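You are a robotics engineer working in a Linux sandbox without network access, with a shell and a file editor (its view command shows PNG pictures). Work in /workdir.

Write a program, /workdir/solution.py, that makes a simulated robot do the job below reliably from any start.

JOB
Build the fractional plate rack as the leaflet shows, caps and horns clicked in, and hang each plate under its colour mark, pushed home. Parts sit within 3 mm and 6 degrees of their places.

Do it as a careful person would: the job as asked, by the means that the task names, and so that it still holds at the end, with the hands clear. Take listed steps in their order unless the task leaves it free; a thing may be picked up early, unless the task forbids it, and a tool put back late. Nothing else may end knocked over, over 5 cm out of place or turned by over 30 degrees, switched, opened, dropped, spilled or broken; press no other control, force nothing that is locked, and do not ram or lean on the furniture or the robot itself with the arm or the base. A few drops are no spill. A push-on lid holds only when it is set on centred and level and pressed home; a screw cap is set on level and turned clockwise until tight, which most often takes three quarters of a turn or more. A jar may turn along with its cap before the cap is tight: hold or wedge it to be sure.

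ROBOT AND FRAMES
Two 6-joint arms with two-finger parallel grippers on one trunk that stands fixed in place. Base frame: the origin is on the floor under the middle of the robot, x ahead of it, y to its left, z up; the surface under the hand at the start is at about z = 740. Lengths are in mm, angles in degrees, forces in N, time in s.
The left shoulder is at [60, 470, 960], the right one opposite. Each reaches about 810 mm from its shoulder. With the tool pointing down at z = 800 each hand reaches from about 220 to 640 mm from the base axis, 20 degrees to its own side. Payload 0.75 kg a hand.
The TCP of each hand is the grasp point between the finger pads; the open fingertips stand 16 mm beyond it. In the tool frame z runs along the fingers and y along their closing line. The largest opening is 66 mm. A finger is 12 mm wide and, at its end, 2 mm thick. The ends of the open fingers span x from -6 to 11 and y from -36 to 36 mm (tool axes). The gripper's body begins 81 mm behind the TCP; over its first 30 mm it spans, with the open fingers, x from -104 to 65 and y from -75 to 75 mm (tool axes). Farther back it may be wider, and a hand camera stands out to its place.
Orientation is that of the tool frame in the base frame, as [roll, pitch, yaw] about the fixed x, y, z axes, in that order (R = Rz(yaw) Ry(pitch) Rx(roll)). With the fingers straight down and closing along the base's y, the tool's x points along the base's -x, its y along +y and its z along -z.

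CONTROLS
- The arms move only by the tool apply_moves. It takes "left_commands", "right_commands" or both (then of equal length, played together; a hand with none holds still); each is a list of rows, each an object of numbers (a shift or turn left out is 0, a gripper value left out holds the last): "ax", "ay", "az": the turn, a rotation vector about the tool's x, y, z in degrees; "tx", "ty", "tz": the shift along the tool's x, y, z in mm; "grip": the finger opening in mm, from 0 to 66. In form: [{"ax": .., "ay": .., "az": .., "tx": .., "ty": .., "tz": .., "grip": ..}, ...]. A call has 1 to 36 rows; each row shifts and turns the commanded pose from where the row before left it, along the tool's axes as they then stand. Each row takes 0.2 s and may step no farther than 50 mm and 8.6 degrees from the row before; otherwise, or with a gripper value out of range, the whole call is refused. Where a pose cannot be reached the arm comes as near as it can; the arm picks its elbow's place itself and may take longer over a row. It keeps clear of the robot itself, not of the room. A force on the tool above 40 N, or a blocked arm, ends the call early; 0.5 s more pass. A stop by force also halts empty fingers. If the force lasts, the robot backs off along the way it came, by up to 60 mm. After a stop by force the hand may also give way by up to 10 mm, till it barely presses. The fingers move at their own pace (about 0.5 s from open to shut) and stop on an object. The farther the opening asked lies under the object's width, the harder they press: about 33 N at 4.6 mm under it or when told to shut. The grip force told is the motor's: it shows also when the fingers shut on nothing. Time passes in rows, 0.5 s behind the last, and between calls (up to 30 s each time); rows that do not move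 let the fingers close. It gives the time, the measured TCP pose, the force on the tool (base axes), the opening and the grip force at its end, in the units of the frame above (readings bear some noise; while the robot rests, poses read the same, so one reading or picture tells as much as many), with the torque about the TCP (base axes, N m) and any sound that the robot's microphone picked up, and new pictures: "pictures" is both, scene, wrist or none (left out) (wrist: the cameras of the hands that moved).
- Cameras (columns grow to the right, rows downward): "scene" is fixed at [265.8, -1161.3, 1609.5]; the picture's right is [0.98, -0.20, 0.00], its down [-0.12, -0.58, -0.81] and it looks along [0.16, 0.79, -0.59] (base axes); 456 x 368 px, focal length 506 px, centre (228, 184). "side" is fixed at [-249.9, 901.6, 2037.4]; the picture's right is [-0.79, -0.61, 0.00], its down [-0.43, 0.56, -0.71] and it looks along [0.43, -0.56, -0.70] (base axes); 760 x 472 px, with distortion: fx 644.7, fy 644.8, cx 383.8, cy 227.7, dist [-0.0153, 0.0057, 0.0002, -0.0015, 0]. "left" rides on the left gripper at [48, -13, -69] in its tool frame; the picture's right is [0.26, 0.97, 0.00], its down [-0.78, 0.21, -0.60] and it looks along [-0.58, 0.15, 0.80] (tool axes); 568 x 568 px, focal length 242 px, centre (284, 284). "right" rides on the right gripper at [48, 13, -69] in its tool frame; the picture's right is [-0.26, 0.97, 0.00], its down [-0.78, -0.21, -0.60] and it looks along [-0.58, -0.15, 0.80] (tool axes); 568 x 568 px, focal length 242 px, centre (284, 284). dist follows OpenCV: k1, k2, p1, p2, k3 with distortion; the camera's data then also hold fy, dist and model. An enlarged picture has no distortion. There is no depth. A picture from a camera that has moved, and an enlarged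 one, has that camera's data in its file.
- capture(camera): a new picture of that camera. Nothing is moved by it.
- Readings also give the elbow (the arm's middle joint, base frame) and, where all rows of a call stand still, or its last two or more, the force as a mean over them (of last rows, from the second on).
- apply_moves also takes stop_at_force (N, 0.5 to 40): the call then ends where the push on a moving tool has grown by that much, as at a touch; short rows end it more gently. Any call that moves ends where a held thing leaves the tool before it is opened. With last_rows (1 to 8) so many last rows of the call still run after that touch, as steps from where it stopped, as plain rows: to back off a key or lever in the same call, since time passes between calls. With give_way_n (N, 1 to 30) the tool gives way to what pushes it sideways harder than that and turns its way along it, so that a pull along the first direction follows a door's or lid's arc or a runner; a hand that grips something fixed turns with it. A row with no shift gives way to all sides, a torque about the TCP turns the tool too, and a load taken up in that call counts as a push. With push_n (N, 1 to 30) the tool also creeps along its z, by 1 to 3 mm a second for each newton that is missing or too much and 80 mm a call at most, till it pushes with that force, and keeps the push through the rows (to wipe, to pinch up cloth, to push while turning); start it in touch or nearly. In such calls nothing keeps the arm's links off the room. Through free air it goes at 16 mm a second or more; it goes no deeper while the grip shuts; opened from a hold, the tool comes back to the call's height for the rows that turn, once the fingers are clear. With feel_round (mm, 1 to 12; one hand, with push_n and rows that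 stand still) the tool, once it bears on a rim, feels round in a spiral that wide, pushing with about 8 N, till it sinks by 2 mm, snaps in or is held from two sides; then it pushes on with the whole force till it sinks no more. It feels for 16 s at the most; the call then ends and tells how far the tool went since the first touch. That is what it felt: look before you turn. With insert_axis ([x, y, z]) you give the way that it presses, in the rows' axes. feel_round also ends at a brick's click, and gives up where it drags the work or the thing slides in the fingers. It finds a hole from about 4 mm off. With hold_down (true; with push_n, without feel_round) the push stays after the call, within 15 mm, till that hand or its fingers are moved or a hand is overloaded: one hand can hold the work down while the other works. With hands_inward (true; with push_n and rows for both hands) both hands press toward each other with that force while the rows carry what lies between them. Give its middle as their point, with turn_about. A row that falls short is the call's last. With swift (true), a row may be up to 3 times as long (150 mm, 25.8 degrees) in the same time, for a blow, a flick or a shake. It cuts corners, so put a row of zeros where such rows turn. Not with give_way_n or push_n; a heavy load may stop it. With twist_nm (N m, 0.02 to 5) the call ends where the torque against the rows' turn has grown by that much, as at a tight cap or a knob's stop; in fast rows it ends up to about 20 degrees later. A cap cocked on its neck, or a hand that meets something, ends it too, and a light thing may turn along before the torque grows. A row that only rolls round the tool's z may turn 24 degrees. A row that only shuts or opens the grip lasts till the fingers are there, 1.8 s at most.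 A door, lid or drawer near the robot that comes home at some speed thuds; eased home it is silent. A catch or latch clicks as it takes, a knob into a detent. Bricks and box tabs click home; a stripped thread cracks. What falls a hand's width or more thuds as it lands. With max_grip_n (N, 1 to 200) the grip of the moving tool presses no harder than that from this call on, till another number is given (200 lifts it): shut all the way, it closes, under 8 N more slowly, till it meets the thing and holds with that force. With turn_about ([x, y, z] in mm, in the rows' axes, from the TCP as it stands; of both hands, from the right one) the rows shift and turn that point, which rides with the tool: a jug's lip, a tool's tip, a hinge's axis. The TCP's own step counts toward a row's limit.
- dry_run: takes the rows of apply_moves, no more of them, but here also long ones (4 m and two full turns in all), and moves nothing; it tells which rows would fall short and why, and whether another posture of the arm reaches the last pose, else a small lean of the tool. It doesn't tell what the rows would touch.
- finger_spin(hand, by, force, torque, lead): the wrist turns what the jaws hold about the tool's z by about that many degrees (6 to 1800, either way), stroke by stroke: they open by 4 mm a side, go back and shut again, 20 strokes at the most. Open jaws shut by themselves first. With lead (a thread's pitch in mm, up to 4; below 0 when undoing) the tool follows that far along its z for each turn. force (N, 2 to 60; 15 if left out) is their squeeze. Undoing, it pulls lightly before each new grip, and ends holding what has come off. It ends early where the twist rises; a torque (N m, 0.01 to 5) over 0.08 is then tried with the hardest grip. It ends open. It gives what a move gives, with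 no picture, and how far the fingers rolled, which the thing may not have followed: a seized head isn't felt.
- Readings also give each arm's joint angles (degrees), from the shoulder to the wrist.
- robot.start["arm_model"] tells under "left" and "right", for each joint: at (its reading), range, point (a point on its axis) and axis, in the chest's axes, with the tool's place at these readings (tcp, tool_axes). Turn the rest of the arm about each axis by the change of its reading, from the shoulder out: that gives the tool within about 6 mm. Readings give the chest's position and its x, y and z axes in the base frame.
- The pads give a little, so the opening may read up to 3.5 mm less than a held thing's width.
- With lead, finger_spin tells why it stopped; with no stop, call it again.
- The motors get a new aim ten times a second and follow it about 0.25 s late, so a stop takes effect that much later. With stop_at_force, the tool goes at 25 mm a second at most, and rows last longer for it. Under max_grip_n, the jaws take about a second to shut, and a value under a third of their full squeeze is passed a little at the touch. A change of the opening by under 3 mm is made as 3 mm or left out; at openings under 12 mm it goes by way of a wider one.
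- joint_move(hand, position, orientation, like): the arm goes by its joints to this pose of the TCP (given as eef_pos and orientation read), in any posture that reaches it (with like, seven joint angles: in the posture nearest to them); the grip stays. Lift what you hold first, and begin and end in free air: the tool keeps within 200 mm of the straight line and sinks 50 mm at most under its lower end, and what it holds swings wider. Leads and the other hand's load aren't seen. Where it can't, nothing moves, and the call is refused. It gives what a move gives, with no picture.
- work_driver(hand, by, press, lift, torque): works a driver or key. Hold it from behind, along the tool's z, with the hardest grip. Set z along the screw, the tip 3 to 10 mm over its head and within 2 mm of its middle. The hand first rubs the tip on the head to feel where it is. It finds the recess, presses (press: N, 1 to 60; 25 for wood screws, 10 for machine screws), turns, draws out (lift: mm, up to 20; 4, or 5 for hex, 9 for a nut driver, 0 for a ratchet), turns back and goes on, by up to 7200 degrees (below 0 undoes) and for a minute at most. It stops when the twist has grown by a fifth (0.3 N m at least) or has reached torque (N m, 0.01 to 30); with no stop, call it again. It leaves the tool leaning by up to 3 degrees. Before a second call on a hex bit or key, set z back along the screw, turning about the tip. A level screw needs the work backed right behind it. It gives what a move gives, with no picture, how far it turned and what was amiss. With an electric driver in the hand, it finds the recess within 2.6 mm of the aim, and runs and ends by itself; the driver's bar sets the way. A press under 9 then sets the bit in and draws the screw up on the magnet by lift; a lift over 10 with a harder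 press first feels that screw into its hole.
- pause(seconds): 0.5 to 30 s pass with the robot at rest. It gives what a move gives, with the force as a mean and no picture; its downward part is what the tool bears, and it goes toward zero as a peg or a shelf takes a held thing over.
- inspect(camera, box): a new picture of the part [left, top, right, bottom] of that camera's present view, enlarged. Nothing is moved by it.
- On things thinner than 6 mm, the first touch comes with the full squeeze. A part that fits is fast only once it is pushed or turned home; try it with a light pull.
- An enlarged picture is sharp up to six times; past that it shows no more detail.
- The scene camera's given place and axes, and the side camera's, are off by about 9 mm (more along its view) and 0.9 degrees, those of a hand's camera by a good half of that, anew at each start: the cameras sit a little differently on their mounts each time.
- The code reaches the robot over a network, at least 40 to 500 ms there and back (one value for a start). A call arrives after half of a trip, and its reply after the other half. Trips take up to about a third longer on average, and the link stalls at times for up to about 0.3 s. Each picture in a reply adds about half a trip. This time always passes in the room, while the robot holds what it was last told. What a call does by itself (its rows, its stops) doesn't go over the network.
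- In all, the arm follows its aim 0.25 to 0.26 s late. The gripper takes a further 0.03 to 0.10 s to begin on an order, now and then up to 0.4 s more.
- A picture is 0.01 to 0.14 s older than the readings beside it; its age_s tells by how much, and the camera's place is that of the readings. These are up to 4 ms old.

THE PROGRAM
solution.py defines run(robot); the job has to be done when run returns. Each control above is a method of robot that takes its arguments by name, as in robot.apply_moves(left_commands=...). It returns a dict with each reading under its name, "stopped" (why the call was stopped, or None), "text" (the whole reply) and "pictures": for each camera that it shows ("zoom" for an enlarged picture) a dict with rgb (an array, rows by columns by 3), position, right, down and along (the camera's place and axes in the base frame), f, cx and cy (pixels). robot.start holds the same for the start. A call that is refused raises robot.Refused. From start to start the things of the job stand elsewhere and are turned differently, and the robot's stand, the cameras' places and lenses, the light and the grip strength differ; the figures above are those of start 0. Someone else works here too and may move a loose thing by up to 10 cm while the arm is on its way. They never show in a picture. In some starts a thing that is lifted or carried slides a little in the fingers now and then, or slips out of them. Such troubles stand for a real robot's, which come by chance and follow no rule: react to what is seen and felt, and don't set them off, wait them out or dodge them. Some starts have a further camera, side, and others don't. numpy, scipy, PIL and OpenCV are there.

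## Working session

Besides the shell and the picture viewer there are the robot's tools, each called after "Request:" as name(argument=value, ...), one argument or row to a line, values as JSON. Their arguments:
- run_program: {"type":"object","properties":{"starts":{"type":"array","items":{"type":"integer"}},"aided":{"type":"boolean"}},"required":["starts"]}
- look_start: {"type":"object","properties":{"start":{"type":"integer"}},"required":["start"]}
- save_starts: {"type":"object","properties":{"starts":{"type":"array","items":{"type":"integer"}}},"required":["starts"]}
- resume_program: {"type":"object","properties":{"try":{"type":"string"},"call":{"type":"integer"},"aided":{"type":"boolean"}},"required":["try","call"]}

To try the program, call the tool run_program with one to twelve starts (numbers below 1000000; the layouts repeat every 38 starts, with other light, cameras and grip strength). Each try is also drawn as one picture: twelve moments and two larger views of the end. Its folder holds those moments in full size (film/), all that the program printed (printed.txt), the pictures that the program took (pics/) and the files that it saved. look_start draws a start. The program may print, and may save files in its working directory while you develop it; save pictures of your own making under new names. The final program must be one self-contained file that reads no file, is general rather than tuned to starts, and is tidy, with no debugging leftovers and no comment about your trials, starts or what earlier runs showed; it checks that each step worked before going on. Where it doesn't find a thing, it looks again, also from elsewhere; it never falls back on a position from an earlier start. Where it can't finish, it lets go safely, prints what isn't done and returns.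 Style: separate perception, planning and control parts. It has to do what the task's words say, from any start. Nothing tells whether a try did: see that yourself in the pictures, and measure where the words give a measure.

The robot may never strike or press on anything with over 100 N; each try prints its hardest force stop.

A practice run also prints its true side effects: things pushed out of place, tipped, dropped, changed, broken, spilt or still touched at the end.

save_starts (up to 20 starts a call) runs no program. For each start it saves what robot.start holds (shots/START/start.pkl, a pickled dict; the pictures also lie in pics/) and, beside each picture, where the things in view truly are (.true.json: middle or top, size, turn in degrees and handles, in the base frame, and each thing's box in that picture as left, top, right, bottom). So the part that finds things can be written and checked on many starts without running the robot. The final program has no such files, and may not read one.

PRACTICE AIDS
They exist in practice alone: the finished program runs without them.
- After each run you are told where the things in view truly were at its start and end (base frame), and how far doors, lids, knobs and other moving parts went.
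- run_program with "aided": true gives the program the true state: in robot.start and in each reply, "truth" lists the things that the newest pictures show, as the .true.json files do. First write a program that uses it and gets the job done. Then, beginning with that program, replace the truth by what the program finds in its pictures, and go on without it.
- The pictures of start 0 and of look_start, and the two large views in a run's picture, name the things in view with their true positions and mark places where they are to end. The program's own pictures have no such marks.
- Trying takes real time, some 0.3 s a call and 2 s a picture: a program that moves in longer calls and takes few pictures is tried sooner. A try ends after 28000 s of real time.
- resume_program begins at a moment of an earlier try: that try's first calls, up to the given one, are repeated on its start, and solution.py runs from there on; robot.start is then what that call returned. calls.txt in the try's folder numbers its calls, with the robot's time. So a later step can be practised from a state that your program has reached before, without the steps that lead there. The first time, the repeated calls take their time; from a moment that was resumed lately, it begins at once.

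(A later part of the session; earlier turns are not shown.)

```bash
cd /workdir && cat dev/debug.py dev/lg dev/build.py
```

```text
# ---------------- development only ----------------
import pickle, base64, sys, io, time, traceback, types
np.set_printoptions(precision=1, suppress=True, linewidth=250)
class D: sabotage={}; dump=True; fits=[]; calls=0; n=0; t=0; worker=None; truth=[]; robot=None; stop=None; state=None; save=True
_out=open('log.txt','a');_print=print
def print(*a): _print(*a,file=_out,flush=True)
def log(*a): print(f'[{D.calls} {D.t:.0f}s]',*a)
def dd(x): return np.asarray(x)*[1,1,1,57.3,57.3,57.3]
class Spy:
    class Refused(Exception): pass
    def __init__(s,r): s.r=r;s.start=r.start
    def __getattr__(s,n):
        if n.startswith('__') or n=='r': raise AttributeError(n)
        f=getattr(s.r,n)
        def g(**k):
            rep=f(**k);D.calls+=1;D.t=rep.get('time_s',D.t)
            if rep.get('truth'): D.truth=rep['truth']
            if n=='apply_moves':
                extra=[l for l in rep['text'].split('\n') if not l.startswith(('left_','right_','chest','time_s','right joints','left joints','truth','stops so far'))]
                if extra: log('   TEXT',' | '.join(extra)[:400])
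            return rep
        return g
    def __getstate__(s): return {}
def kit(p):
    return inverse(D.worker.scene.fixtures[1].pose)@p
def truth_of(part):
    if not D.truth or D.worker.scene is None: return ''
    y0=min((-120,-70,-20,30),key=lambda y:abs(y-D.worker.scene.fixtures[1].pose[1,3]));c=apply(kit(part.pose),[0,0,50] if part.kind=='panel' else [0,0,-3.5] if part.kind=='cap' else [0,0,0])
    L=[t for t in D.truth if part.kind in t['name'] and part.kind!='leaflet']
    if not L: return ''
    t=min(L,key=lambda t:np.linalg.norm(np.array(t['centre'])-[490,y0,740]-c));return f"err {c-(np.array(t['centre'])-[490,y0,740])} yaw {t.get('yaw')} tilt {t.get('tilt')}"
def shot(fit,name):
    if not D.save: return
    ims=[]
    for e in fit.edges:
        im=np.ascontiguousarray((255*(e.picture.rgb[:,:,::-1]/255.)**.75).astype(np.uint8))
        for p,k in zip(e.pixels,e.agreement()): cv2.circle(im,(int((p[0]-.5)*16),int((p[1]-.5)*16)),14,(0,255,0) if k>.4 else (0,0,255),-1,cv2.LINE_AA,4)
        if im.shape[0]==im.shape[1]: im=im[::-1,::-1]
        ims.append(cv2.resize(im,(im.shape[1]*568//im.shape[0],568)))
    cv2.imwrite(f'd{D.calls:03d}_{name}.jpg',np.hstack(ims))
def wrap(cls,name,after=None,before=None):
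    f=getattr(cls,name)
    def g(s,*a,**k):
        b=before(s,*a,**k) if before else None
        r=f(s,*a,**k)
        if after: after(s,r,b,*a,**k)
        return r
    setattr(cls,name,g)
_fi=Fit.__init__
def _init(s,*a,**k): _fi(s,*a,**k);s.bodies=[b.at(b.pose) for b in s.bodies];D.fit=s;D.fits=D.fits[-40:]+[s]
Fit.__init__=_init
def a_bear(s,r,b,name,view,*a):
    f=D.fit;log(f'   bear {name} q{f.quality:.2f}/{f.support:.0f} {dd(f.twist)}'+('' if r else ' BAD'))
    if not r: shot(f,'bear')
wrap(Sight,'_take_bearings',a_bear)
def a_meas(s,r,b,part,views,*a,**k):
    f=D.fit;P=kit(f.pose);log(f'   meas {part.kind} q{f.quality:.2f}/{f.support:.0f} d{dd(f.twist)} sd{np.sqrt(np.diag(f.covariance))[:3]} at {P[:3,3]} {"ax" if part.kind in ROUND else "r"}{P[:3,0].round(2).tolist() if part.kind in ROUND else rotvec(P)/DEG}',truth_of(part.at(f.pose)),'' if r else 'BAD');shot(f,part.kind)
    arm=D.worker.holder(part)
    if arm and part.kind in RINGS: log('   tip radii',np.linalg.norm(apply(inverse(part.pose)@arm.tool,np.array(FINGER[:2]))[:,1:],axis=1))
    if D.dump: pickle.dump((part,views,a,k,s.scene,D.truth),open(f'view{D.calls:03d}.pkl','wb'))
    if D.save and not r: pickle.dump((part,views,a,k,s.scene),open(f'bad{D.calls:03d}.pkl','wb'))
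def a_loc(s,r,b,part,guesses,views,*a,**k):
    fits=D.fits[-len(guesses):];D.fit=r
    if 1<len(guesses)<10: log('   guesses',*[f'{f.score-.5*f.support:.0f}@{kit(f.pose)[0,3]:.1f},{kit(f.pose)[2,3]:.0f}' for f in fits[:9]])
    a_meas(s,r.good,b,part,views,*a,**k)
wrap(Sight,'_match',a_loc)
wrap(Sight,'find_eye',lambda s,r,b,arm:log('eye',arm.side,[round(f.quality,2) for f in D.fits[-9:]],dd(difference(arm.eye,arm.mount))))
wrap(Sight,'find_kit',lambda s,r,b:log('kit',r and (s.scene.base.pose[:3,3],rotvec(s.scene.base.pose)/DEG)))
def all_truth(kind):
    y0=min((-120,-70,-20,30),key=lambda y:abs(y-D.worker.scene.frame[1,3]))
    return [((np.array(t['centre'])-[490,y0,740]).astype(int).tolist(),t.get('yaw'),t.get('tilt')) for t in D.truth if kind in t['name']]
def b_search(s,part,views):
    log('search for',part.kind,all_truth(part.kind))
    if D.calls>30: pickle.dump((part,views,s.scene,D.truth),open(f'search{D.calls:03d}.pkl','wb'))
wrap(Sight,'search',lambda s,r,b,part,*a,**k:log('search',part.kind,r),b_search)
def a_follow(s,r,b,*legs,touching=False,**k):
    path=legs[-1]
    e=difference(s.tool,s.calibration.tool(path[-1]));log(f'  {s.side[0]} {"touch" if touching else "move"} {np.linalg.norm(s.tool[:3,3]-b):.0f} err {dd(e)} dq{((s.q-path[-1])/DEG*100).round().astype(int)} F{s.force} g{s.opening}')
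wrap(Arm,'follow',a_follow,lambda s,*a,**k:s.tool[:3,3])
wrap(Arm,'grip',lambda s,r,b,o:log(f'  {s.side[0]} grip {o} -> {s.opening} {s.reply[s.side+"_grasp_force"]}N'))
_call=Arm._call
def call(s,rows,**k):
    T=s.tool;r=_call(s,rows,**k)
    if D.push is not None: log(f'  {s.side[0]} push {D.push:.0f} moved {dd(difference(s.tool,T))} F{s.force} g{s.opening}');D.push=None
    return r
Arm._call=call;D.push=None
wrap(Arm,'exert',None,lambda s,p,*f:setattr(D,'push',np.linalg.norm(f,axis=1).max()))
def show_plan(what,t):
    if t.arm: log(f' {what} {t.cost:.1f} {t.arm.side} w{t.grasp.width}',*[f'q{(t.arm.calibration.joints(T)/DEG).round().astype(int)} z{T[:3,2]}' for T in t.tools])
    else: log(what,'none')
wrap(Worker,'grasp',None,lambda s,part,plan:show_plan('grasp '+part.kind,plan))
wrap(Worker,'carry',None,lambda s,plan,place:show_plan('carry',plan))
wrap(Worker,'_touch',None,lambda s,r,w:log(' touch plan',r[0].side,apply(kit(r[1]),TIP),r[1][:3,2],r[1][:3,0],'q',(r[0].calibration.joints(r[1])/DEG).round().astype(int)))
_so=slide_of
def slide_of(*a,**k): D.slide=r=_so(*a,**k);return r
def a_rack(s,r,b):
    P=kit(s.scene.base.pose);log(f' rack q{D.slide[2]:.2f} sure {D.slide[1]:.1f} d{dd(D.slide[0])} at',P[:3,3],rotvec(P)/DEG,'' if r else 'BAD')
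wrap(Sight,'follow_rack',a_rack)
wrap(ClickStep,'push_again',None,lambda s:log('=== PUSH AGAIN',s.name))
wrap(Job,'review',None,lambda s,st:log('=== REVIEW',len(st)))
_play=Arm._play
def play(s,path,grip=None,**k):
    if s.held and D.drop is not None and not s.twin.held and grip is None and np.linalg.norm(difference(forward(s.side,path[-1]),forward(s.side,s.q))[:3])>35:
        if D.drop>0: D.drop-=1
        else:
            D.drop=None;rows=s.drive.moving(np.vstack([s.q,path]));n=min(len(rows),36);at=int(D.rng.integers(max(n//2-1,1),n)) if n<10 else int(D.rng.integers(2,8))
            rows=rows[:at+1]+[{},{},{'grip':0},{},{}];rows[at]['grip']=min(s.opening+5,66);log('### DROP',s.held.kind,'row',at,'of',n)
            s._call(rows);raise Trouble('not dropped')
    return _play(s,path,grip,**k)
Arm._play=play;D.drop=None;D.rng=None
_do=Job.do
def do(s,step,*a,**k):
    if D.rng is None: D.rng=np.random.default_rng(int(abs(s.worker.arms['left'].q.sum())*1e6))
    D.drop=int(D.rng.random()<.25) if D.rng.random()<D.sabotage.get(step.kind,0) and not step.part else None
    try: _do(s,step,*a,**k)
    except Trouble as e:
        if not D.sabotage or step.kind not in RINGS or any(a.held for a in s.worker.arms.values()): raise
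        log('### GAVE UP',e)
        if step.part: s.worker.scene.parts.remove(step.part)
Job.do=do
class Stop(BaseException): pass
def b_do(s,step,**k):
    k=s.steps.index(step);log('=== STEP',k,step.name)
    s.worker.link.start=None
    for a in s.worker.arms.values(): a.reply=None
    pickle.dump((D.calls,k,s),open(f'state{k:02d}.pkl','wb'))
    if D.stop is not None and k>=D.stop: raise Stop
wrap(Job,'do',None,b_do)
def _gs(s): return {k:v for k,v in s.__dict__.items() if k!='shades'}
Picture.__getstate__=_gs
_wi=Worker.__init__
def wi(s,r): D.worker=s;_wi(s,r)
Worker.__init__=wi
_mod=types.ModuleType('core');_mod.__dict__.update({k:v for k,v in globals().items() if not k.startswith('__')});sys.modules['core']=_mod
for _k,_v in list(globals().items()):
    if isinstance(_v,type) and _v.__module__==globals().get('__name__'): _v.__module__='core'
_run=run
def run(robot):
    spy=Spy(robot);Spy.Refused=robot.Refused
    try:
        if robot.start['time_s']==0: return _run(spy)
        import zlib
        state=min(D.states,key=lambda e:abs(e[0]-robot.start['time_s']));D.stop=state[2]
        D.calls,k,rack=pickle.loads(zlib.decompress(base64.b64decode(state[1])));D.worker=w=rack.worker;w.link.robot=spy
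        resume(rack,k)
    except Stop: log('stopped for practice')
    except Exception as e: traceback.print_exc(file=_out);_print('CRASH',repr(e)[:150],D.calls)
    finally: log('cpu',round(time.process_time()))
def resume(rack,k):
    try: rack.build()
    except Trouble as e: print('Stopped',e)
    rack.leave()
#!/bin/bash
# lg run from_call to_call : compact log
d=$(ls -d /workdir/runs/$(printf %03d $1)_* | head -1); [ -n "$4" ] && d=/workdir/runs/$(printf %03d $1)_start$4
awk -v a=$2 -v b=$3 '{if(match($0,/^\[[0-9]+/)) n=substr($0,2,RLENGTH-1)+0; if(n>=a&&n<=b) print}' $d/log.txt | grep -v 'bear .*\]$' | grep -v 'TEXT stops so far' | grep -E '^(\[|core|[A-Za-z])' | grep -v '^Traceback' | sed -E 's/ +/ /g; s/\[ /[/g; s/ \]/]/g; s/ dq\[[^]]*\]//; s/\| stops so far.*//; s/ sd\[[^]]*\]//; s/^\[([0-9]+) [0-9]+s\]/\1/' | cut -c1-230
"""build.py final | dev [stop_step] [run:start:step:stop ...]"""
import sys,glob,base64,zlib,pickle
src=''.join(open(f).read() for f in sorted(glob.glob('/workdir/parts/[0-9]*.py')))
open('/workdir/core.py','w').write(src)
if sys.argv[1]!='final':
    src+=open('/workdir/dev/debug.py').read()
    if len(sys.argv)>2: src+=f'D.stop={sys.argv[2]}\n'
    import os;src+=f'D.sabotage={os.environ.get("SAB","{}")}\n'
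    states=[]
    for spec in sys.argv[3:]:
        run,start,step,stop=map(int,spec.split(':'));d=f'/workdir/runs/{run:03d}_start{start}'
        raw=open(f'{d}/state{step:02d}.pkl','rb').read()
        sys.path.insert(0,'/workdir');import core;core.Spy=type('Spy',(),{})
        call=pickle.loads(raw)[0];t=[float(l.split()[1]) for l in open(d+'/calls.txt') if l.split()[0]==str(call)][0]
        print(d[9:],'resume at call',call,t);states.append((t,base64.b64encode(zlib.compress(raw)),stop))
    src+=f'D.states={states!r}\n'
open('/workdir/solution.py','w').write(src)
```

```bash
cd /workdir && cat parts/60_planning.py
```

```text
# ======================================================================================
# Planning: grasps, presses, lookouts and routes that are within reach and touch nothing else
# ======================================================================================

APPROACH_PLAY, RELEASE_PLAY, STANDOFF = 18.0, 8.0, 40.0

# `tool`: in the part's frame.  `cost` counts where the part is to be seated, `passing` where it is only passed on.
# `shut`: the grasp that this one becomes if the closing fingers swing the part round.
Grasp = namedtuple('Grasp', 'tool width depth cost passing shut', defaults=[None])
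Place = namedtuple('Place', 'pose way_in taking sides seat', defaults=[False, tuple(SHOULDERS), True])
Transfer = namedtuple('Transfer', 'cost arm grasp tools')
NO_TRANSFER = Transfer(np.inf, None, None, None)


def place_of(part):
    """Where a part is picked up.  The panel and the caps may lie far off, so they are drawn inward as they rise."""
    inward = unit(min((shoulder - part.position for shoulder in SHOULDERS.values()), key=np.linalg.norm))
    slant = inward * {'panel': [0, 0.7, 0], 'cap': [0.5, 0.5, 0]}.get(part.kind, 0)
    return Place(part.pose, -LIFTS[part.kind] * (EZ + slant), taking=True, seat=False)


def pointing(tip, along, across):
    """The tool's pose with its fingertips at a point, given its z and roughly its y."""
    along = unit(along)
    across = unit(across - (across @ along) * along)
    axes = np.c_[np.cross(across, along), across, along]
    return pose(tip - axes @ TIP, axes)


def leaning(*turns):
    """Straight down, turned by some degrees about each of some axes in turn."""
    along = -EZ
    for axis, degrees in turns:
        along = rot(axis * degrees * DEG) @ along
    return along


def panel_grasps():
    """The panel is put in by a pinch on its top; one that has fallen over is picked up by a hole and its end."""
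    for y, lean, skew, s in product((-30, -15, 0, 15, 30), range(-50, 51, 10), range(0, -21, -5), SIDES):
        tool, shut = (pointing([0, y, PANEL_HEIGHT - 20], leaning((EY, each), (EX, lean)), s * EX)
                      for each in (skew, max(skew, -5)))
        cost = (-skew / 7.5) ** 2.5
        yield Grasp(tool, 12, 30, cost, cost, Grasp(shut, 12, 30, 0, 0))
    width = PANEL_HALF - HOLE_PITCH - HOLE_RADIUS + 0.5
    for face, end, lean, s in product(SIDES, SIDES, range(-20, 21, 10), SIDES):
        tip = [face * 0.5, end * (PANEL_HALF - width / 2), HOLE_HEIGHT]
        yield Grasp(pointing(tip, rot(lean * DEG * EY) @ (face * EX), s * EY), width, 12, np.inf, 10 + (lean / 15) ** 2)


def cap_grasps():
    """Only a pinch on its legs and from above can seat a cap; the others serve to turn it over."""
    leans = [*product(range(-50, 51, 5), range(-10, 11, 5)), *product((-160, -135, -110, -80, 80, 110, 135, 160), [0])]
    for (across, width), (lean, skew), s in product(((EX, 30.2), (EY, 21)), leans, SIDES):
        along = leaning((np.cross(across, EZ), skew), (across, lean))
        seats = width > 30 and abs(lean) <= 50
        yield Grasp(pointing(-4 * EZ if seats else 2 * along - 2 * EZ, along, s * across), width, 12 if seats else 20,
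                    (lean / 40) ** 2 + (skew / 8) ** 2 if seats else np.inf, (skew / 8) ** 2 + (width < 30))


def horn_grasps():
    """A horn is pushed in best from behind its nose, and passed on best from near its peg."""
    for x, lean, s in product((-12, -4, 4, 14), (-90, -60, -30, *range(0, 71, 10)), SIDES):
        along = leaning((EY, -lean))
        yield Grasp(pointing(x * EX + 4 * along, along, s * EY), 2 * HORN_RADIUS, 32,
                    ((70 - lean) / 30) ** 2 + abs(x + 8) / 50 if lean >= 0 else np.inf, (14 - x) / 5 + max(lean, 0) / 40)


def ring_grasps(radius, bore, thickness, *_):
    """A ring is hung by a pinch on its faces; one that lies flat is picked up by its wall."""
    deepest = bore + 2.5 + 0.2 * (radius - bore)
    for lean in (-40, -20, 0, 20, 40):
        tool = pointing((deepest + TIP_HALF * abs(np.sin(lean * DEG))) * EZ, leaning((EX, lean)), EX)
        cost = (lean / (2.5 * (radius - bore))) ** 2
        yield Grasp(tool, thickness, radius - deepest + 4, cost, cost)
    for skew, s in product((-10, 0, 10), SIDES):
        tool = pointing([thickness / 2 - 1.2, 0, (radius + bore) / 2], rot(skew * DEG * EY) @ EX, s * EZ)
        yield Grasp(tool, radius - bore, thickness + 4, np.inf, 3 + abs(skew) / 5)


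def touches(spots, direction, straightness):
    """The (cost, pose) of the tool in which its shut fingertips press in a direction on some (cost, point) spots."""
    tools = []
    for lean, roll, spin in product(range(0, 81, 10), range(-60, 61, 15), range(0, 360, 45)):
        along = leaning((EY, -lean), (EX, roll))
        off_line = np.arccos(np.clip(along @ direction, -1, 1)) / DEG
        if off_line < 62:
            shape = pointing(np.zeros(3), along, rot(along * spin * DEG) @ np.cross(along, EX + 1e-3 * EZ))
            corners = apply(shape, np.r_[FINGER[:4], FINGER[:4] * np.array([1, -1, 1])])
            shape = shifted(shape, -np.average(corners, axis=0, weights=np.exp(2 * corners @ direction)))
            tools += [(cost + (off_line / straightness) ** 2, shifted(shape, point)) for cost, point in spots]
    return tools


def touches_along_horn(face):
    """The (cost, pose) of the tool in which its shut fingertips, just above a horn, press on a ring's face."""
    return [((roll / 25) ** 2 + ((lean - 40) / 15) ** 2, face @ pose(rotation=rot(roll * DEG * EX))
             @ pointing([-1, 0, HORN_RADIUS + 4.5], leaning((EY, -lean)), s * EX))
            for roll in range(-45, 46, 15) for lean in (30, 35, 40, 45) for s in SIDES]


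def turns_of(kind):
    """The turns that leave a part looking the same."""
    flips = [np.eye(3)] if kind in ('panel', 'horn') else [np.eye(3), rot(np.pi * EZ)]
    spins = range(0, 360, 10) if kind in ROUND else [0]
    return [pose(rotation=flip @ rot(spin * DEG * EX)) for flip in flips for spin in spins]


GRASPS = {'panel': list(panel_grasps()), 'cap': list(cap_grasps()), 'horn': list(horn_grasps()),
          **{kind: list(ring_grasps(*ring)) for kind, ring in RINGS.items()}}
TURNS = {kind: turns_of(kind) for kind in SOLIDS}
SKINS = {kind: np.vstack([solid.skin(10) for solid in solids]) for kind, solids in SOLIDS.items()}
FINGER_SKIN = np.vstack([finger_solids(FINGER, 0, False)[1].skin(5), finger_solids(CARRIAGE, 0, False)[1].skin(10)])
BODY_SKIN = np.vstack([solid.skin(12) for solid in HAND_BODY])
CAMERA_SKIN = block([-11, -11, -22], [11, 11, 1], GRIPPER_GREY).skin(8)


def most_alike(kind, goal, near):
    """Of the poses that look like the goal, the one that is turned least from another."""
    goal = max((goal @ turn for turn in TURNS[kind]), key=lambda alike: np.trace(alike[:3, :3].T @ near[:3, :3]))
    return goal @ pose(rotation=rot(EX * rotvec(inverse(goal) @ near)[0])) if kind in ROUND else goal


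def pinched(kind, grasp, hold):
    """A part's pose in the tool's frame, shifted to where the shut fingers must have it."""
    slid = hold @ inverse(most_alike(kind, inverse(grasp.tool), hold))
    return shifted(hold, ((TIP - apply(slid, TIP)) @ slid[:3, 1]) * slid[:3, 1])


def has_slid(kind, hold, before):
    """Whether a part lies in the hand far from where it lay before."""
    way = difference(hold, most_alike(kind, before, hold))
    return np.linalg.norm(way[:3]) > 8 or np.linalg.norm(way[3:]) > 12 * DEG


def approach(grasp, tool):
    return [backed(tool, back) for back in (0, grasp.depth, grasp.depth + STANDOFF)]


def pivoting(kind, where, tool):
    """The cost of the torque with which a part's weight turns it between the fingertips."""
    lever = apply(where, SOLIDS[kind][0].centre) - apply(tool, TIP)
    return (np.cross(lever, WEIGHTS[kind] * EZ) @ tool[:3, 1] / 70) ** 2


def hand_cloud(arm, opening, load=None):
    """Points on the hand, and on a load given as (kind, hold), with the room that each should have."""
    finger = FINGER_SKIN + EY * opening / 2
    points = np.vstack([finger, finger * [1, -1, 1], BODY_SKIN, apply(arm.mount, CAMERA_SKIN)])
    margins = np.clip(2.5 + 0.1 * (TIP[2] - points[:, 2]), 0, 8)
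    if load:
        skin = apply(load[1], SKINS[load[0]])
        points, margins = np.r_[points, skin], np.r_[margins, np.full(len(skin), 4.0)]
    return points, margins


class Obstacles:
    """Some bodies, and the table or another floor."""

    def __init__(self, bodies, floor=TABLE_Z):
        self.floor = floor
        self.solids = [(inverse(body.pose), solid) for body in bodies for solid in body.solids]
        corners = [apply(body.pose, solid.corners) for body in bodies for solid in body.solids]
        self.low, self.high = np.array([c.min(0) for c in corners]), np.array([c.max(0) for c in corners])

    def room(self, tool, cloud, scale=1.0):
        """The least share of its margin that any point of a cloud keeps; 1 if all keep all of it."""
        points, margins = apply(tool, cloud[0]), scale * cloud[1]
        share = min(((points[:, 2] - self.floor) / margins).min(), 1.0)
        low, high = points - margins[:, None], points + margins[:, None]
        for k in np.nonzero(((self.low < high.max(0)) & (self.high > low.min(0))).all(1))[0]:
            near = ((self.low[k] < high) & (self.high[k] > low)).all(1)
            if near.any():
                frame, solid = self.solids[k]
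                share = min(share, (-solid.depth(apply(frame, points[near])) / margins[near]).min())
        return share

    def crowding(self, tools, cloud, scale=1.0):
        """The cost of the tightest of some poses of a cloud."""
        share = 1.0
        for tool in tools:
            share = min(share, self.room(tool, cloud, scale))
            if share < 0.3:
                return np.inf
        return 12 * (1 - share) ** 2


def strain(arm, *tools):
    """The cost of the worst of some poses of the tool; infinite beyond reach or near a joint's limit.

    Poses like those in which the arm has had a mishap cost more.
    """
    worst = 0.0
    for tool in tools:
        q = arm.calibration.joints(tool) if tool[2, 2] < 0.2 else None
        if q is None:
            return np.inf
        wrist = tool[:3, 3] - WRIST_TO_TCP * tool[:3, 2]
        if np.hypot(*(wrist - SHOULDERS[arm.side])[:2]) < 170 or (wrist[0] < 210 and wrist[2] < 1190 - 1.4 * wrist[0]):
            return np.inf
        waist, shoulder, elbow, roll, pitch, spin = q / DEG
        if not (abs(waist) < 100 and -90 < shoulder < 68.5 and 24 < elbow < 155 and abs(roll) < 140
                and 14 < pitch < 110 and abs(spin) < 160):
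            return np.inf
        mishaps = sum(np.exp(-np.sum((difference(tool, other) / sigmas(50, 20)) ** 2)) for other in arm.mishaps)
        nearness = np.maximum([(shoulder - 64) / 3, (65 - elbow) / 20, (35 - pitch) / 12], 0)
        worst = max(worst, nearness @ nearness + (roll / 90) ** 2 + (spin / 130) ** 4 + 4 * mishaps)
    return worst


def arm_spheres(arm, q, bare):
    """Spheres that hold an arm, and unless it is taken `bare`, its fingers and its load."""
    tool, elbow = arm.calibration.tool(q), elbow_of(arm.side, q)
    wrist = tool[:3, 3] - WRIST_TO_TCP * tool[:3, 2]
    spheres = [(*point, 45) for point in (*np.linspace(SHOULDERS[arm.side], elbow, 5), *np.linspace(elbow, wrist, 6))]
    spheres += [(*apply(tool, point), radius) for point, radius in (
        ((0, 0, -145), 50), ((-75, 0, -108), 40), ((50, 0, -80), 30), ((0, 0, -55), 38),
        *(((0, y, -92), 35) for y in (-45, 0, 45)))]
    if not bare:
        spheres += [(*apply(tool, point), 40) for point in ((0, 0, -5), (0, -35, -55), (0, 35, -55))]
        if arm.held:
            spheres += [(*point, 15) for point in apply(tool @ arm.hold, SKINS[arm.held.kind][::8])]
    return np.array(spheres)


def arms_gap(arm, postures, other, q, bare=False):
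    """The least distance between one arm in any of some postures and the other arm."""
    mine, theirs = np.vstack([arm_spheres(arm, posture, bare) for posture in postures]), arm_spheres(other, q, bare)
    return (np.linalg.norm(mine[:, None, :3] - theirs[:, :3], axis=2) - mine[:, 3:] - theirs[:, 3]).min()


def closeness(arm, tools, other, q):
    """The cost of how near an arm comes, in some poses of its tool, to another that works at the same spot."""
    gap = arms_gap(arm, [arm.calibration.joints(tool) for tool in tools], other, q, bare=True)
    return np.inf if gap < 20 else (max(60 - gap, 0) / 25) ** 2


def cheapest(options, extra_cost, limit=np.inf):
    """The (cost, option) that is cheapest once a further cost, dearer to work out, is added."""
    best = (np.inf, None)
    for cost, option in sorted(options, key=lambda pair: pair[0]):
        if cost >= min(best[0], limit):
            break
        best = min(best, (cost + extra_cost(option), option), key=lambda pair: pair[0])
    return best


class Planner:
    ARMS_GAP = 35.0

    def __init__(self, scene, arms):
        self.scene, self.arms = scene, arms

    def transfer(self, part, places, holds=None):
        """The best of some (arm, grasp) holds for a part at each of some Places, with the tool's poses there."""
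        rest = self.scene.obstacles(part)
        others, around = Obstacles(rest), [Obstacles(rest + [part.at(place.pose)]) for place in places]

        def options(arm, grasp, place):
            for turn in TURNS[part.kind]:
                tool = place.pose @ turn @ (grasp.shut if grasp.shut and not place.taking else grasp).tool
                cost = strain(arm, tool, shifted(tool, -place.way_in), backed(tool, grasp.depth + STANDOFF))
                outward = max(tool[1, 2] * np.sign(SHOULDERS[arm.side][1]), 0)
                yield cost + pivoting(part.kind, place.pose, tool) + (outward / 0.3) ** 2, tool

        def crowding(arm, grasp, place, obstacles, tool):
            ways_in = [shifted(tool, -share * place.way_in) for share in (0, 0.5, 1)]
            opening = min(grasp.width + (APPROACH_PLAY if place.taking else RELEASE_PLAY), 66)
            return (obstacles.crowding(approach(grasp, tool), hand_cloud(arm, opening))
                    + others.crowding(ways_in, hand_cloud(arm, grasp.width)))

        ways = []
        for arm, grasp in holds or product(self.arms.values(), GRASPS[part.kind]):
            cost = grasp.cost if places[-1].seat else grasp.passing
            if cost < np.inf and all(arm.side in place.sides for place in places):
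                choices = [list(options(arm, grasp, place)) for place in places]
                ways.append((cost + sum(min(cost for cost, _ in each) for each in choices), cost, arm, grasp, choices))
        best = NO_TRANSFER
        for bound, cost, arm, grasp, choices in sorted(ways, key=lambda way: way[0]):
            if bound >= best.cost:
                break
            tools = []
            for place, each, obstacles in zip(places, choices, around):
                extra, tool = cheapest(each, partial(crowding, arm, grasp, place, obstacles), best.cost - cost)
                cost, tools = cost + extra, tools + [tool]
                if cost >= best.cost:
                    break
            else:
                best = Transfer(cost, arm, grasp, tools)
        return best

    def picking(self, parts, place):
        """Which of some parts to pick up, and how, so that it can be brought to a Place or else be passed on."""
        def direct(part):
            return self.transfer(part, [place_of(part), place])

        def relayed(part):
            plan = self.transfer(part, [place_of(part)])
            if part.kind != 'cap' or not plan.arm:
                return plan
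            return self.stopover(part, place, lambda stop: self.transfer(part, [place_of(part), stop]))[1]

        for way in (direct, relayed):
            plan, part = min(((way(part), part) for part in parts), key=lambda pair: pair[0].cost)
            if plan.arm:
                return part, plan
        raise Trouble(f'the {parts[0].kind} is out of reach')

    def placing(self, arm, place):
        """How an arm can bring its load to a Place, as it lies in the hand or else as it nearly lies there."""
        lying = arm.grasp._replace(tool=inverse(arm.hold))
        plan = self.transfer(arm.held, [place], [(arm, lying)])
        if plan.arm or has_slid(arm.held.kind, arm.hold, inverse(arm.grasp.tool)):
            return plan
        return self.transfer(arm.held, [place], [(arm, arm.grasp)])

    def _takings(self, giver, taker, place):
        """The (cost, grasp, pose in the giver's frame) in which one hand can take the other's load on to a Place.

        The panel may also be taken just to be handed back.
        """
        part, hand = giver.held, Obstacles([giver.hand.at(np.eye(4))], floor=-np.inf)
        for grasp in GRASPS[part.kind]:
            handed_back = part.kind == 'panel' and grasp.cost == np.inf
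            onward = 10 + grasp.passing if handed_back else self.transfer(part, [place], [(taker, grasp)]).cost
            shut, wide = (hand_cloud(taker, min(grasp.width + play, 66)) for play in (0, APPROACH_PLAY))
            for tool in (giver.hold @ turn @ grasp.tool for turn in TURNS[part.kind]):
                if onward < np.inf and (tool[2, 2] < 0.3 or np.linalg.norm(tool[:3, 3]) > 200):
                    yield (onward + hand.crowding([tool], shut, 2) + hand.crowding(approach(grasp, tool), wide, 2.5),
                           grasp, tool)

    def handover(self, giver, taker, place):
        """The tool's pose in which one arm can offer its load, and how the other takes it from there to a Place."""
        part, toward = giver.held, np.sign(SHOULDERS[taker.side][1])
        takings = sorted(self._takings(giver, taker, place), key=lambda taking: taking[0])[:120]
        around, options = Obstacles(self.scene.obstacles(part)), []
        for lean, yaw, spin in product((0, 25, 50, 75), (0, 30) if part.kind in ROUND else (60, 90), range(0, 360, 30)):
            along = leaning((EX, toward * lean), (EZ, -toward * yaw))
            offer = pointing(np.zeros(3), along, rot(along * spin * DEG) @ np.cross(along, EY + 1e-3 * EX))
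            offer = shifted(offer, [370, 0, TABLE_Z + 210] - apply(offer @ giver.hold, part.solids[0].centre))
            giving = strain(giver, offer, backed(offer, 70)) + pivoting(part.kind, offer @ giver.hold, offer)
            for cost, grasp, tool in takings * int(giving < np.inf):
                tools = approach(grasp, offer @ tool)
                cost += giving + strain(taker, *tools[::2]) + pivoting(part.kind, offer @ giver.hold, tools[0])
                options.append((cost, (offer, grasp, tools)))

        def hindrance(option):
            offer, grasp, tools = option
            return (closeness(taker, tools, giver, giver.calibration.joints(offer))
                    + around.crowding(tools, hand_cloud(taker, 66), 4))

        cost, best = cheapest(options, hindrance)
        if best is None:
            raise Trouble(f'the {part.kind} cannot be passed to the other hand')
        return best[0], Transfer(cost, taker, best[1], best[2][:1])

    def stops(self, part):
        """The free Places on the table where a part can be put down."""
        around, skin = Obstacles(self.scene.obstacles(part)), SKINS[part.kind]
        for x, y, rest in product((340, 300), (-60, 0, 60), resting_poses(part.kind)):
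            where = on_table(x, y, 0) @ rest
            if around.room(shifted(where, 21 * EZ), (skin, np.full(len(skin), 20.0))) == 1:
                yield Place(where, -LIFTS[part.kind] * EZ, seat=False)

    def stopover(self, part, place, bringing):
        """A Place on the table from which a part can be taken anew to another, and the plan that brings it there."""
        options = []
        for stop in self.stops(part):
            plan = bringing(stop)
            onward = self.transfer(part, [place_of(part.at(stop.pose)), place]) if plan.arm else NO_TRANSFER
            options += [(plan.cost + onward.cost, stop, plan)] if onward.arm else []
            if len(options) == 6:
                break
        return min(options, key=lambda option: option[0], default=(np.inf, None, NO_TRANSFER))[1:]

    def press(self, body, where, tools, way_in, busy=None):
        """The cost, the arm and the best of some (cost, pose) of the tool to press a body to where it belongs.

        A `busy` arm stays where it is.
        """
        direction, arms = unit(way_in), [arm for arm in self.arms.values() if arm is not busy]
        obstacles = Obstacles(self.scene.obstacles(body) + ([busy.hand] if busy else []))
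        pressed = Obstacles([body.at(where)])
        options = [(cost + strain(arm, tool, shifted(tool, -way_in)), (arm, tool))
                   for (cost, tool), arm in product(tools, arms)]

        def crowding(option):
            arm, tool = option
            tools, cloud = [shifted(tool, -share * way_in) for share in (0.05, 0.5, 1)], hand_cloud(arm, 0)
            cost = closeness(arm, tools, busy, busy.q) if busy else 0
            return cost if cost == np.inf else (cost + obstacles.crowding(tools, cloud)
                                                + pressed.crowding([shifted(tool, -3.5 * direction)], cloud))

        return cheapest(options, crowding)

    def lookout(self, arm, points, busy, postures, distances):
        """The joint angles from which an arm's camera sees some points past the busy arm in its postures."""
        middle, obstacles = points.mean(0), Obstacles(self.scene.obstacles())
        cloud, sideways = hand_cloud(arm, 66), np.sign(SHOULDERS[arm.side][1])
        gaze = unit(arm.eye[:3, 2] + EZ)
        tools = []
        for far, turn, rise, roll in product(distances, (0, 20, 40, 60), (15, 30, 45), (-90, -45, 0, 45, 90)):
            away = rot(-sideways * turn * DEG * EZ) @ rot(rise * DEG * EY) @ -EX
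            upright = pointing(np.zeros(3), -away, np.cross(-away, -EZ))[:3, :3]
            axes = rot(roll * DEG * away) @ upright @ rot(np.cross(gaze, EZ))
            tools.append((0.5, pose(middle + far * away - axes @ arm.eye[:3, 3], axes)))

        def cost(tool):
            away = (tool @ arm.eye)[:3, 3] - middle
            far = np.linalg.norm(away)
            return (strain(arm, tool) + (max(far - distances[0], 0) / 110) ** 2 + (max(distances[0] - far, 0) / 40) ** 2
                    + (np.arccos(-away[0] / far) / (55 * DEG)) ** 4)

        def hindrance(tool):
            q, camera = arm.calibration.joints(tool), tool @ arm.eye
            local = apply(inverse(camera), points)
            if (abs(local[:, :2]) > local[:, 2:]).any() or arms_gap(busy, postures, arm, q) < self.ARMS_GAP + 15:
                return np.inf
            if min(arms_gap(busy, postures[:1], arm, way) for way in sampled([arm.q, q], 15 * DEG)) < self.ARMS_GAP:
                return np.inf
            hands = [Body('hand', hand_solids(66), tool), busy.hand.at(busy.calibration.tool(postures[-1]))]
            sight = points - camera[:3, 3]
            hidden = cast(hands, camera[:3, 3], unit(sight))[0] < np.linalg.norm(sight, axis=1)
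            return 8 * hidden.mean() + (np.inf if obstacles.room(tool, cloud, 4) < 1 else 0)

        tool = cheapest([(move + cost(tool), tool) for move, tool in [(0, arm.tool), *tools]], hindrance)[1]
        return None if tool is None else arm.calibration.joints(tool)

    def route(self, arm, goal, grip=None, busy=None):
        """The corners of a free joint path to a posture: straight there, or by way of a raised arm."""
        obstacles = Obstacles(self.scene.obstacles(arm.held) + ([busy.hand] if busy else []))
        cloud = hand_cloud(arm, min(arm.opening, 66 if grip is None else grip), arm.held and (arm.held.kind, arm.hold))
        ends = np.array([apply(arm.calibration.tool(q), TIP) for q in (arm.q, goal)])

        def room(corners):
            share = min(arms_gap(arm, sampled(corners), busy, busy.q, bare=True) / 25, 1.0) if busy else 1.0
            for tool in map(arm.calibration.tool, sampled(corners)):
                from_ends = np.linalg.norm(ends - apply(tool, TIP), axis=1)
                if from_ends[0] > 8 or np.linalg.norm(difference(tool, arm.tool)[3:]) > 4 * DEG:
                    share = min(share, obstacles.room(tool, cloud, np.clip(0.3 + from_ends.min() / 20, 0, 3.5)))
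                if share < 0:
                    break
            return share

        def lifts(q):
            tool = arm.calibration.tool(q)
            inward = unit((SHOULDERS[arm.side] - tool[:3, 3]) * [1, 1, 0])
            shifts = [height * (EZ + share * inward) for height, share in ((40, 0.4), (90, 0.4), (100, 0), (170, 0.3))]
            shifts += [-120 * tool[:3, 2], 60 * EZ + 130 * inward]
            ways = [(np.linalg.norm(shift), shifted(tool, shift)) for shift in shifts]
            return [(0, q), (200, q - 20 * DEG * np.eye(6)[1])] + [
                (far, arm.calibration.joints(way)) for far, way in ways if strain(arm, way) < np.inf]

        best = (0.0, None)
        for (_, first), (_, last) in sorted(product(lifts(arm.q), lifts(goal)), key=lambda ends: ends[0][0] + ends[1][0]):
            corners = [arm.q, first, last, goal]
            best = max(best, (room(corners), corners), key=lambda pair: pair[0])
            if best[0] == 1:
                break
        if best[0] < 0.4:
            raise Trouble(f'there is no free way for the {arm.side} arm')
        return best[1]
```

```bash
cd /workdir && cat parts/20_models.py
```

```text
# ======================================================================================
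# Models of the kit and of the gripper
#
# The kit's frame lies on the table under the middle of the panel's seat: x points away from
# the robot, y along the panel, z up.  Every part has its own x along that x when it is built in.
# ======================================================================================

TABLE_Z = 740.0
TABLE_COLOUR = (165, 140, 100)
GREY, BLACK, STEEL = (72, 72, 72), (28, 28, 30), (125, 125, 125)
PLYWOOD, RED, PAPER, GRIPPER_GREY = (185, 165, 110), (170, 45, 45), (205, 205, 200), (50, 52, 56)

BASE_TOP, POST_TOP, POST_Y, POST_HALF = 12.0, 112.5, 167.0, 11.5
PANEL_HALF, PANEL_HEIGHT, PANEL_FACE = 170.0, 100.0, -6.0
PANEL_PACKED = (105.0, 0.0, 6.0)
HOLE_HEIGHT, HOLE_PITCH, HOLE_RADIUS = 56.3, 112.0, 9.5
HORN_RADIUS, HORN_LENGTH, PEG_LENGTH = 23.7, 52.5, 11.6
CAP_HEIGHT, CAP_TOP = 15.0, 4.0
Ring = namedtuple('Ring', 'radius bore thickness chamfer colour')
RINGS = {'bumper': Ring(35.0, 24.6, 8.0, 1.2, (45, 45, 50)), 'orange': Ring(44.0, 25.2, 4.0, 0.6, (190, 90, 35)),
         'teal': Ring(48.0, 25.2, 6.0, 0.6, (40, 115, 120)), 'white': Ring(52.0, 25.2, 10.0, 0.6, (195, 195, 195))}
ROUND = ('horn', *RINGS)
MARKS = {'orange': HOLE_PITCH, 'teal': 0.0, 'white': -HOLE_PITCH}
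SIDES = (-1, 1)


class Board(Hull):
    """The panel's board, with its holes."""

    def depth(self, points):
        holes = [np.hypot(points[..., 1] - y, points[..., 2] - HOLE_HEIGHT) - HOLE_RADIUS for y in MARKS.values()]
        return np.min([super().depth(points), *holes], axis=0)


def panel_solids():
    solids = [Board([*product((PANEL_FACE, -PANEL_FACE), (-PANEL_HALF, PANEL_HALF), (0, PANEL_HEIGHT))], PLYWOOD)]
    for colour, y in MARKS.items():
        solids.append(block([PANEL_FACE - 0.1, y - 30, PANEL_HEIGHT - 7.2], [PANEL_FACE, y + 30, PANEL_HEIGHT],
                            RINGS[colour].colour))
        solids.append(Turned([(PANEL_FACE - 0.01, 0), (PANEL_FACE - 0.01, HOLE_RADIUS), (PANEL_FACE, 0)], [],
                             PLYWOOD, (y, HOLE_HEIGHT)))
    return solids


def cap_solids():
    """The origin is at the middle of the cap's underside, which comes to lie on the post."""
    return [block([-15.1, -10.5, 0], [15.1, 10.5, CAP_TOP], RED, 1.0)] + [
        block([s * 12.5, -10.5, CAP_TOP - CAP_HEIGHT], [s * 15.1, 10.5, 0], RED, 0.6) for s in SIDES]


def horn_solids():
    """The origin is at the middle of the horn's body; the peg points along x."""
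    nose, back, tip = -HORN_LENGTH / 2, HORN_LENGTH / 2, HORN_LENGTH / 2 + PEG_LENGTH
    profile = [(nose, 0), (nose, 21.0), (nose + 4.9, HORN_RADIUS), (back, HORN_RADIUS), (back, 8.9),
               (tip - 2.1, 8.9), (tip, 6.8), (tip, 0)]
    cores = [(nose, nose + 4.9, 0, 21.0), (nose + 4.9, back, 0, HORN_RADIUS), (back, tip - 2.1, 0, 8.9)]
    return [Turned(profile, cores, BLACK)]


def ring_solids(radius, bore, thickness, chamfer, colour):
    face, rim = thickness / 2, thickness / 2 - chamfer
    front = [(-rim, bore), (-face, bore + chamfer), (-face, radius - chamfer), (-rim, radius)]
    return [Turned(front + [(-x, r) for x, r in front[::-1]],
                   [(-face, face, bore + chamfer, radius - chamfer), (-rim, rim, bore, radius)], colour)]


SOLIDS = {'panel': panel_solids(), 'cap': cap_solids(), 'horn': horn_solids(),
          **{kind: ring_solids(*size) for kind, size in RINGS.items()}}
LIFTS = {'panel': 45.0, 'cap': 45.0, 'horn': 60.0, 'bumper': 80.0, 'orange': 112.0, 'teal': 112.0, 'white': 112.0}
WEIGHTS = {'panel': 2.5, 'cap': 0.1, 'horn': 1.0, 'bumper': 0.2, 'orange': 1.2, 'teal': 2.4, 'white': 4.9}


class Part(Body):
    """A loose part.

    `firm`: it is held in its place, so cameras can take their bearings from it.
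    `built`: it is in its seat on the rack.
    """

    def __init__(self, kind, where, firm=False):
        super().__init__(kind, SOLIDS[kind], where)
        self.firm, self.built = firm, False


def base_solids():
    solids = [block([-85, -190, 0], [35, 190, BASE_TOP], GREY, 1.5)]
    flange = ((11.5, BASE_TOP), (11.5, POST_TOP), (8.3, POST_TOP), (6.5, POST_TOP - 8), (6.5, BASE_TOP))
    for end in SIDES:
        solids.append(block([-11.5, end * 171, BASE_TOP], [11.5, end * 176, POST_TOP], GREY, 0.7))
        solids += [Hull([(s * x, end * y, z) for y in (158, 171) for x, z in flange], GREY, 0.5) for s in SIDES]
    return solids


def packed_kit(frame):
    """The fixtures, and the parts that come packed in them, for a kit whose frame is given."""
    def part(kind, *position):
        return Part(kind, frame @ pose(position), firm=kind != 'panel')

    fixtures = [Body('base', base_solids(), frame)]
    parts = [part('panel', *PANEL_PACKED)] + [part('horn', 85.6, -240.9 - 80 * k, 26.5) for k in range(3)]
    clips = [block([105 + s * 6.7, y - 10, 0], [105 + s * 10, y + 10, 22], GREY, traced=False)
             for s in SIDES for y in (-110, 110)]
    fixtures.append(Body('holder', clips, frame))
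    rails = [block([66, -240.9 - 80 * k + s * 16.7, 0], [105, -240.9 - 80 * k + s * 20.7, 7], STEEL, traced=False)
             for s in SIDES for k in range(3)]
    fixtures.append(Body('cradle', [block([60.1, -432.7, 0], [110.5, -208.3, 1.3], STEEL, 0.5), *rails], frame))
    for y, kinds in ((262.9, ('orange', 'teal', 'orange', 'white', 'teal')),
                     (382.9, ('teal', 'orange', 'white', 'orange', 'teal')), (-392.3, ('bumper',) * 3)):
        solids = [block([-91, y - 36.5, 0], [36 * len(kinds) - 95, y + 36.5, 3.3], STEEL, 0.5)]
        for slot, kind in enumerate(kinds):
            x, radius, thickness = 36 * slot - 75, RINGS[kind].radius, RINGS[kind].thickness
            parts.append(part(kind, x, y, radius + 3.9))
            solids += [block([x + s * (thickness / 2 + 0.7), y - 31.3, 3.3],
                             [x + s * (thickness / 2 + 3.7), y + 31.3, 28.5], STEEL, 0.5) for s in SIDES]
        fixtures.append(Body('stand', solids, frame))
    return fixtures, parts


def leaflet_solids():
    """The board leans back on its easel; the origin is on the table under the middle of its lower edge."""
    return [Hull([(x + depth, y, z) for x, z in ((0, 7), (150, 263.5)) for depth in (0, 2) for y in (-210, 210)], PAPER),
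            Hull([(x, y, z) for x, z in ((4, 0), (170, 0), (120, 200)) for y in (-195, 195)], PAPER, traced=False)]


class Scene:
    """What is known to stand on the table.  Beyond the plates' stands other people's things may stand."""

    LEFT_END = 460.0

    def __init__(self, frame):
        self.fixtures, self.parts = packed_kit(frame)
        self.base, self.panel, self.frame = self.fixtures[0], self.parts[0], frame
        self.bystanders = []
        self.keep_out = Body('keep out', [block([-250, self.LEFT_END, 0], [350, 1200, 180], GREY)], frame)

    def rack(self):
        return [self.base] + [part for part in self.parts if part.built]

    def bodies(self, *left_out):
        return [body for body in self.fixtures + self.parts + self.bystanders if body not in left_out]

    def obstacles(self, *left_out):
        return self.bodies(*left_out) + [self.keep_out]

    def landmarks(self):
        return self.fixtures + [part for part in self.parts if part.firm]


TIP, TIP_HALF = np.array([3.7, 0.0, 16.0]), 4.75
FINGER = ((-1.07, -0.34, 15.8), (8.43, 0, 16.5), (-1.07, 1.0, 15.8), (8.43, 1.35, 16.5),
          (-21.3, 5.3, -40), (-21.3, 6, -40), (19.0, 6.2, -40), (19.7, 26.5, -40))
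CARRIAGE = [(x, y, z) for x, z in ((-23, -55), (-23, -82), (31, -82), (31, -52), (25, -35), (-15, -35))
            for y in (-1, 24)]
HAND_BODY = [Hull([(x, y, z) for x in (-18, 22) for y in (-75, 75) for z in (-81, -104)]
                  + [(x, y, z) for x in (-34, 36) for y in (-22, 22) for z in (-94, -108)], GRIPPER_GREY, traced=False),
             block([-34, -33, -225], [42, 33, -108], GRIPPER_GREY, traced=False),
             Hull([(x, y, z) for x, z in ((-34, -132), (-80, -135), (-119, -116), (-106, -88), (-34, -108))
                   for y in (-24, 24)], GRIPPER_GREY, traced=False)]


def finger_solids(corners, opening, traced):
    return [Hull([(x, s * (y + opening / 2), z) for x, y, z in corners], GRIPPER_GREY, traced=traced)
            for s in SIDES]


def hand_solids(opening):
    """The gripper in the tool's frame; only the fingers have edges that are looked for."""
    return finger_solids(FINGER, opening, True) + finger_solids(CARRIAGE, opening, False) + HAND_BODY
```

```bash
cd /workdir && dev/lg 35 825 850 10 | tail -50; tail -5 runs/035_start10/calls.txt | cut -c1-300
```

```text
825 rack q0.60 sure 0.7 d[0. -0.1 0. 0. 0. 0.] at [4.5 0.3 0.] [0. 0. 1.3] 
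teal plate 4: the teal is out of reach
827 rack q0.61 sure 1.8 d[-0.2 0. 0. 0. 0. 0.1] at [4.5 0.3 0.] [0. 0. 1.3] 
teal plate 4: the teal is out of reach
829 rack q0.61 sure 1.4 d[-0.1 0.1 0. 0. 0. 0.1] at [4.5 0.3 0.] [0. 0. 1.3] 
teal plate 4: the teal is out of reach
831 rack q0.61 sure 1.2 d[-0.1 -0.1 0. 0. 0. 0.] at [4.5 0.3 0.] [0. 0. 1.3] 
teal plate 4: the teal is out of reach
833 rack q0.60 sure 0.6 d[-0. -0.1 0. 0. 0. -0.] at [4.5 0.3 0.] [0. 0. 1.3] 
teal plate 4: the teal is out of reach
835 rack q0.61 sure 0.5 d[-0. -0.1 0. 0. 0. -0.] at [4.5 0.3 0.] [0. 0. 1.3] 
teal plate 4: the teal is out of reach
835 ### GAVE UP teal plate 4 could not be put in
835 === STEP 17 white plate 1
835 grasp white 1.9 left w10.0 q[-6 35 90 -46 60 112] z[-0. -0.6 -0.8] q[-45 51 61 -52 41 79] z[0. -0.8 -0.6]
836 l move 338 err [-2.5 0.7 -4. -0.1 0.6 0.] F[2.6 -1. 2.3] g28.0
837 meas white q0.85/180 d[0.2 -0.2 -0.6 -0. -0. -0.] at [33.2 262.7 55.3] ax[1.0, -0.0, 0.0] err [0.2 0.7 -0.7] yaw -90.0 tilt 90 
838 l move 34 err [1.4 -0.8 0.6 -0.2 -0.2 0.] F[1.5 -0.5 1.4] g28.0
839 meas white q0.81/230 d[-0.1 -0.1 -0.4 -0. -0. -0.] at [33.1 262.6 55.] ax[1.0, -0.0, 0.0] err [0.1 0.6 -1.] yaw -90.0 tilt 90 
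840 l move 23 err [0.6 0.9 0.9 -0.1 -0.1 0.1] F[1. 0.7 2.4] g28.0
841 l grip 0 -> 9.8 30.3N
842 l move 108 err [-0.7 -0.1 -4.4 0.1 0.5 -0.4] F[0.9 0.6 -10.9] g9.6
842 carry 1.1 left w10.0 q[-45 51 62 -52 41 79] z[0. -0.8 -0.6]
843 r move 340 err [-1.7 0.5 -1.8 0.2 0.4 -0.2] F[0.9 -0.6 -3.] g65.9
843 ### DROP white row 3 of 17
844 TEXT heard: thud
845 TEXT left hand out of reach, approached as far as the arm can: row 5 (row 5: the arm is stretched; short by 16.0 mm and 0.0 degrees)
846 TEXT left hand out of reach, approached as far as the arm can: row 1 (row 1: the arm is stretched; short by 41.0 mm and 1.0 degrees)
white plate 1: the left arm has met something
TypeError: unsupported operand type(s) for +: 'NoneType' and 'float'
847 cpu 226
843 1390.6 s apply_moves
844 1393.3 s apply_moves
845 1395.2 s apply_moves
846 1396.2 s apply_moves
847 1396.4 s capture
```

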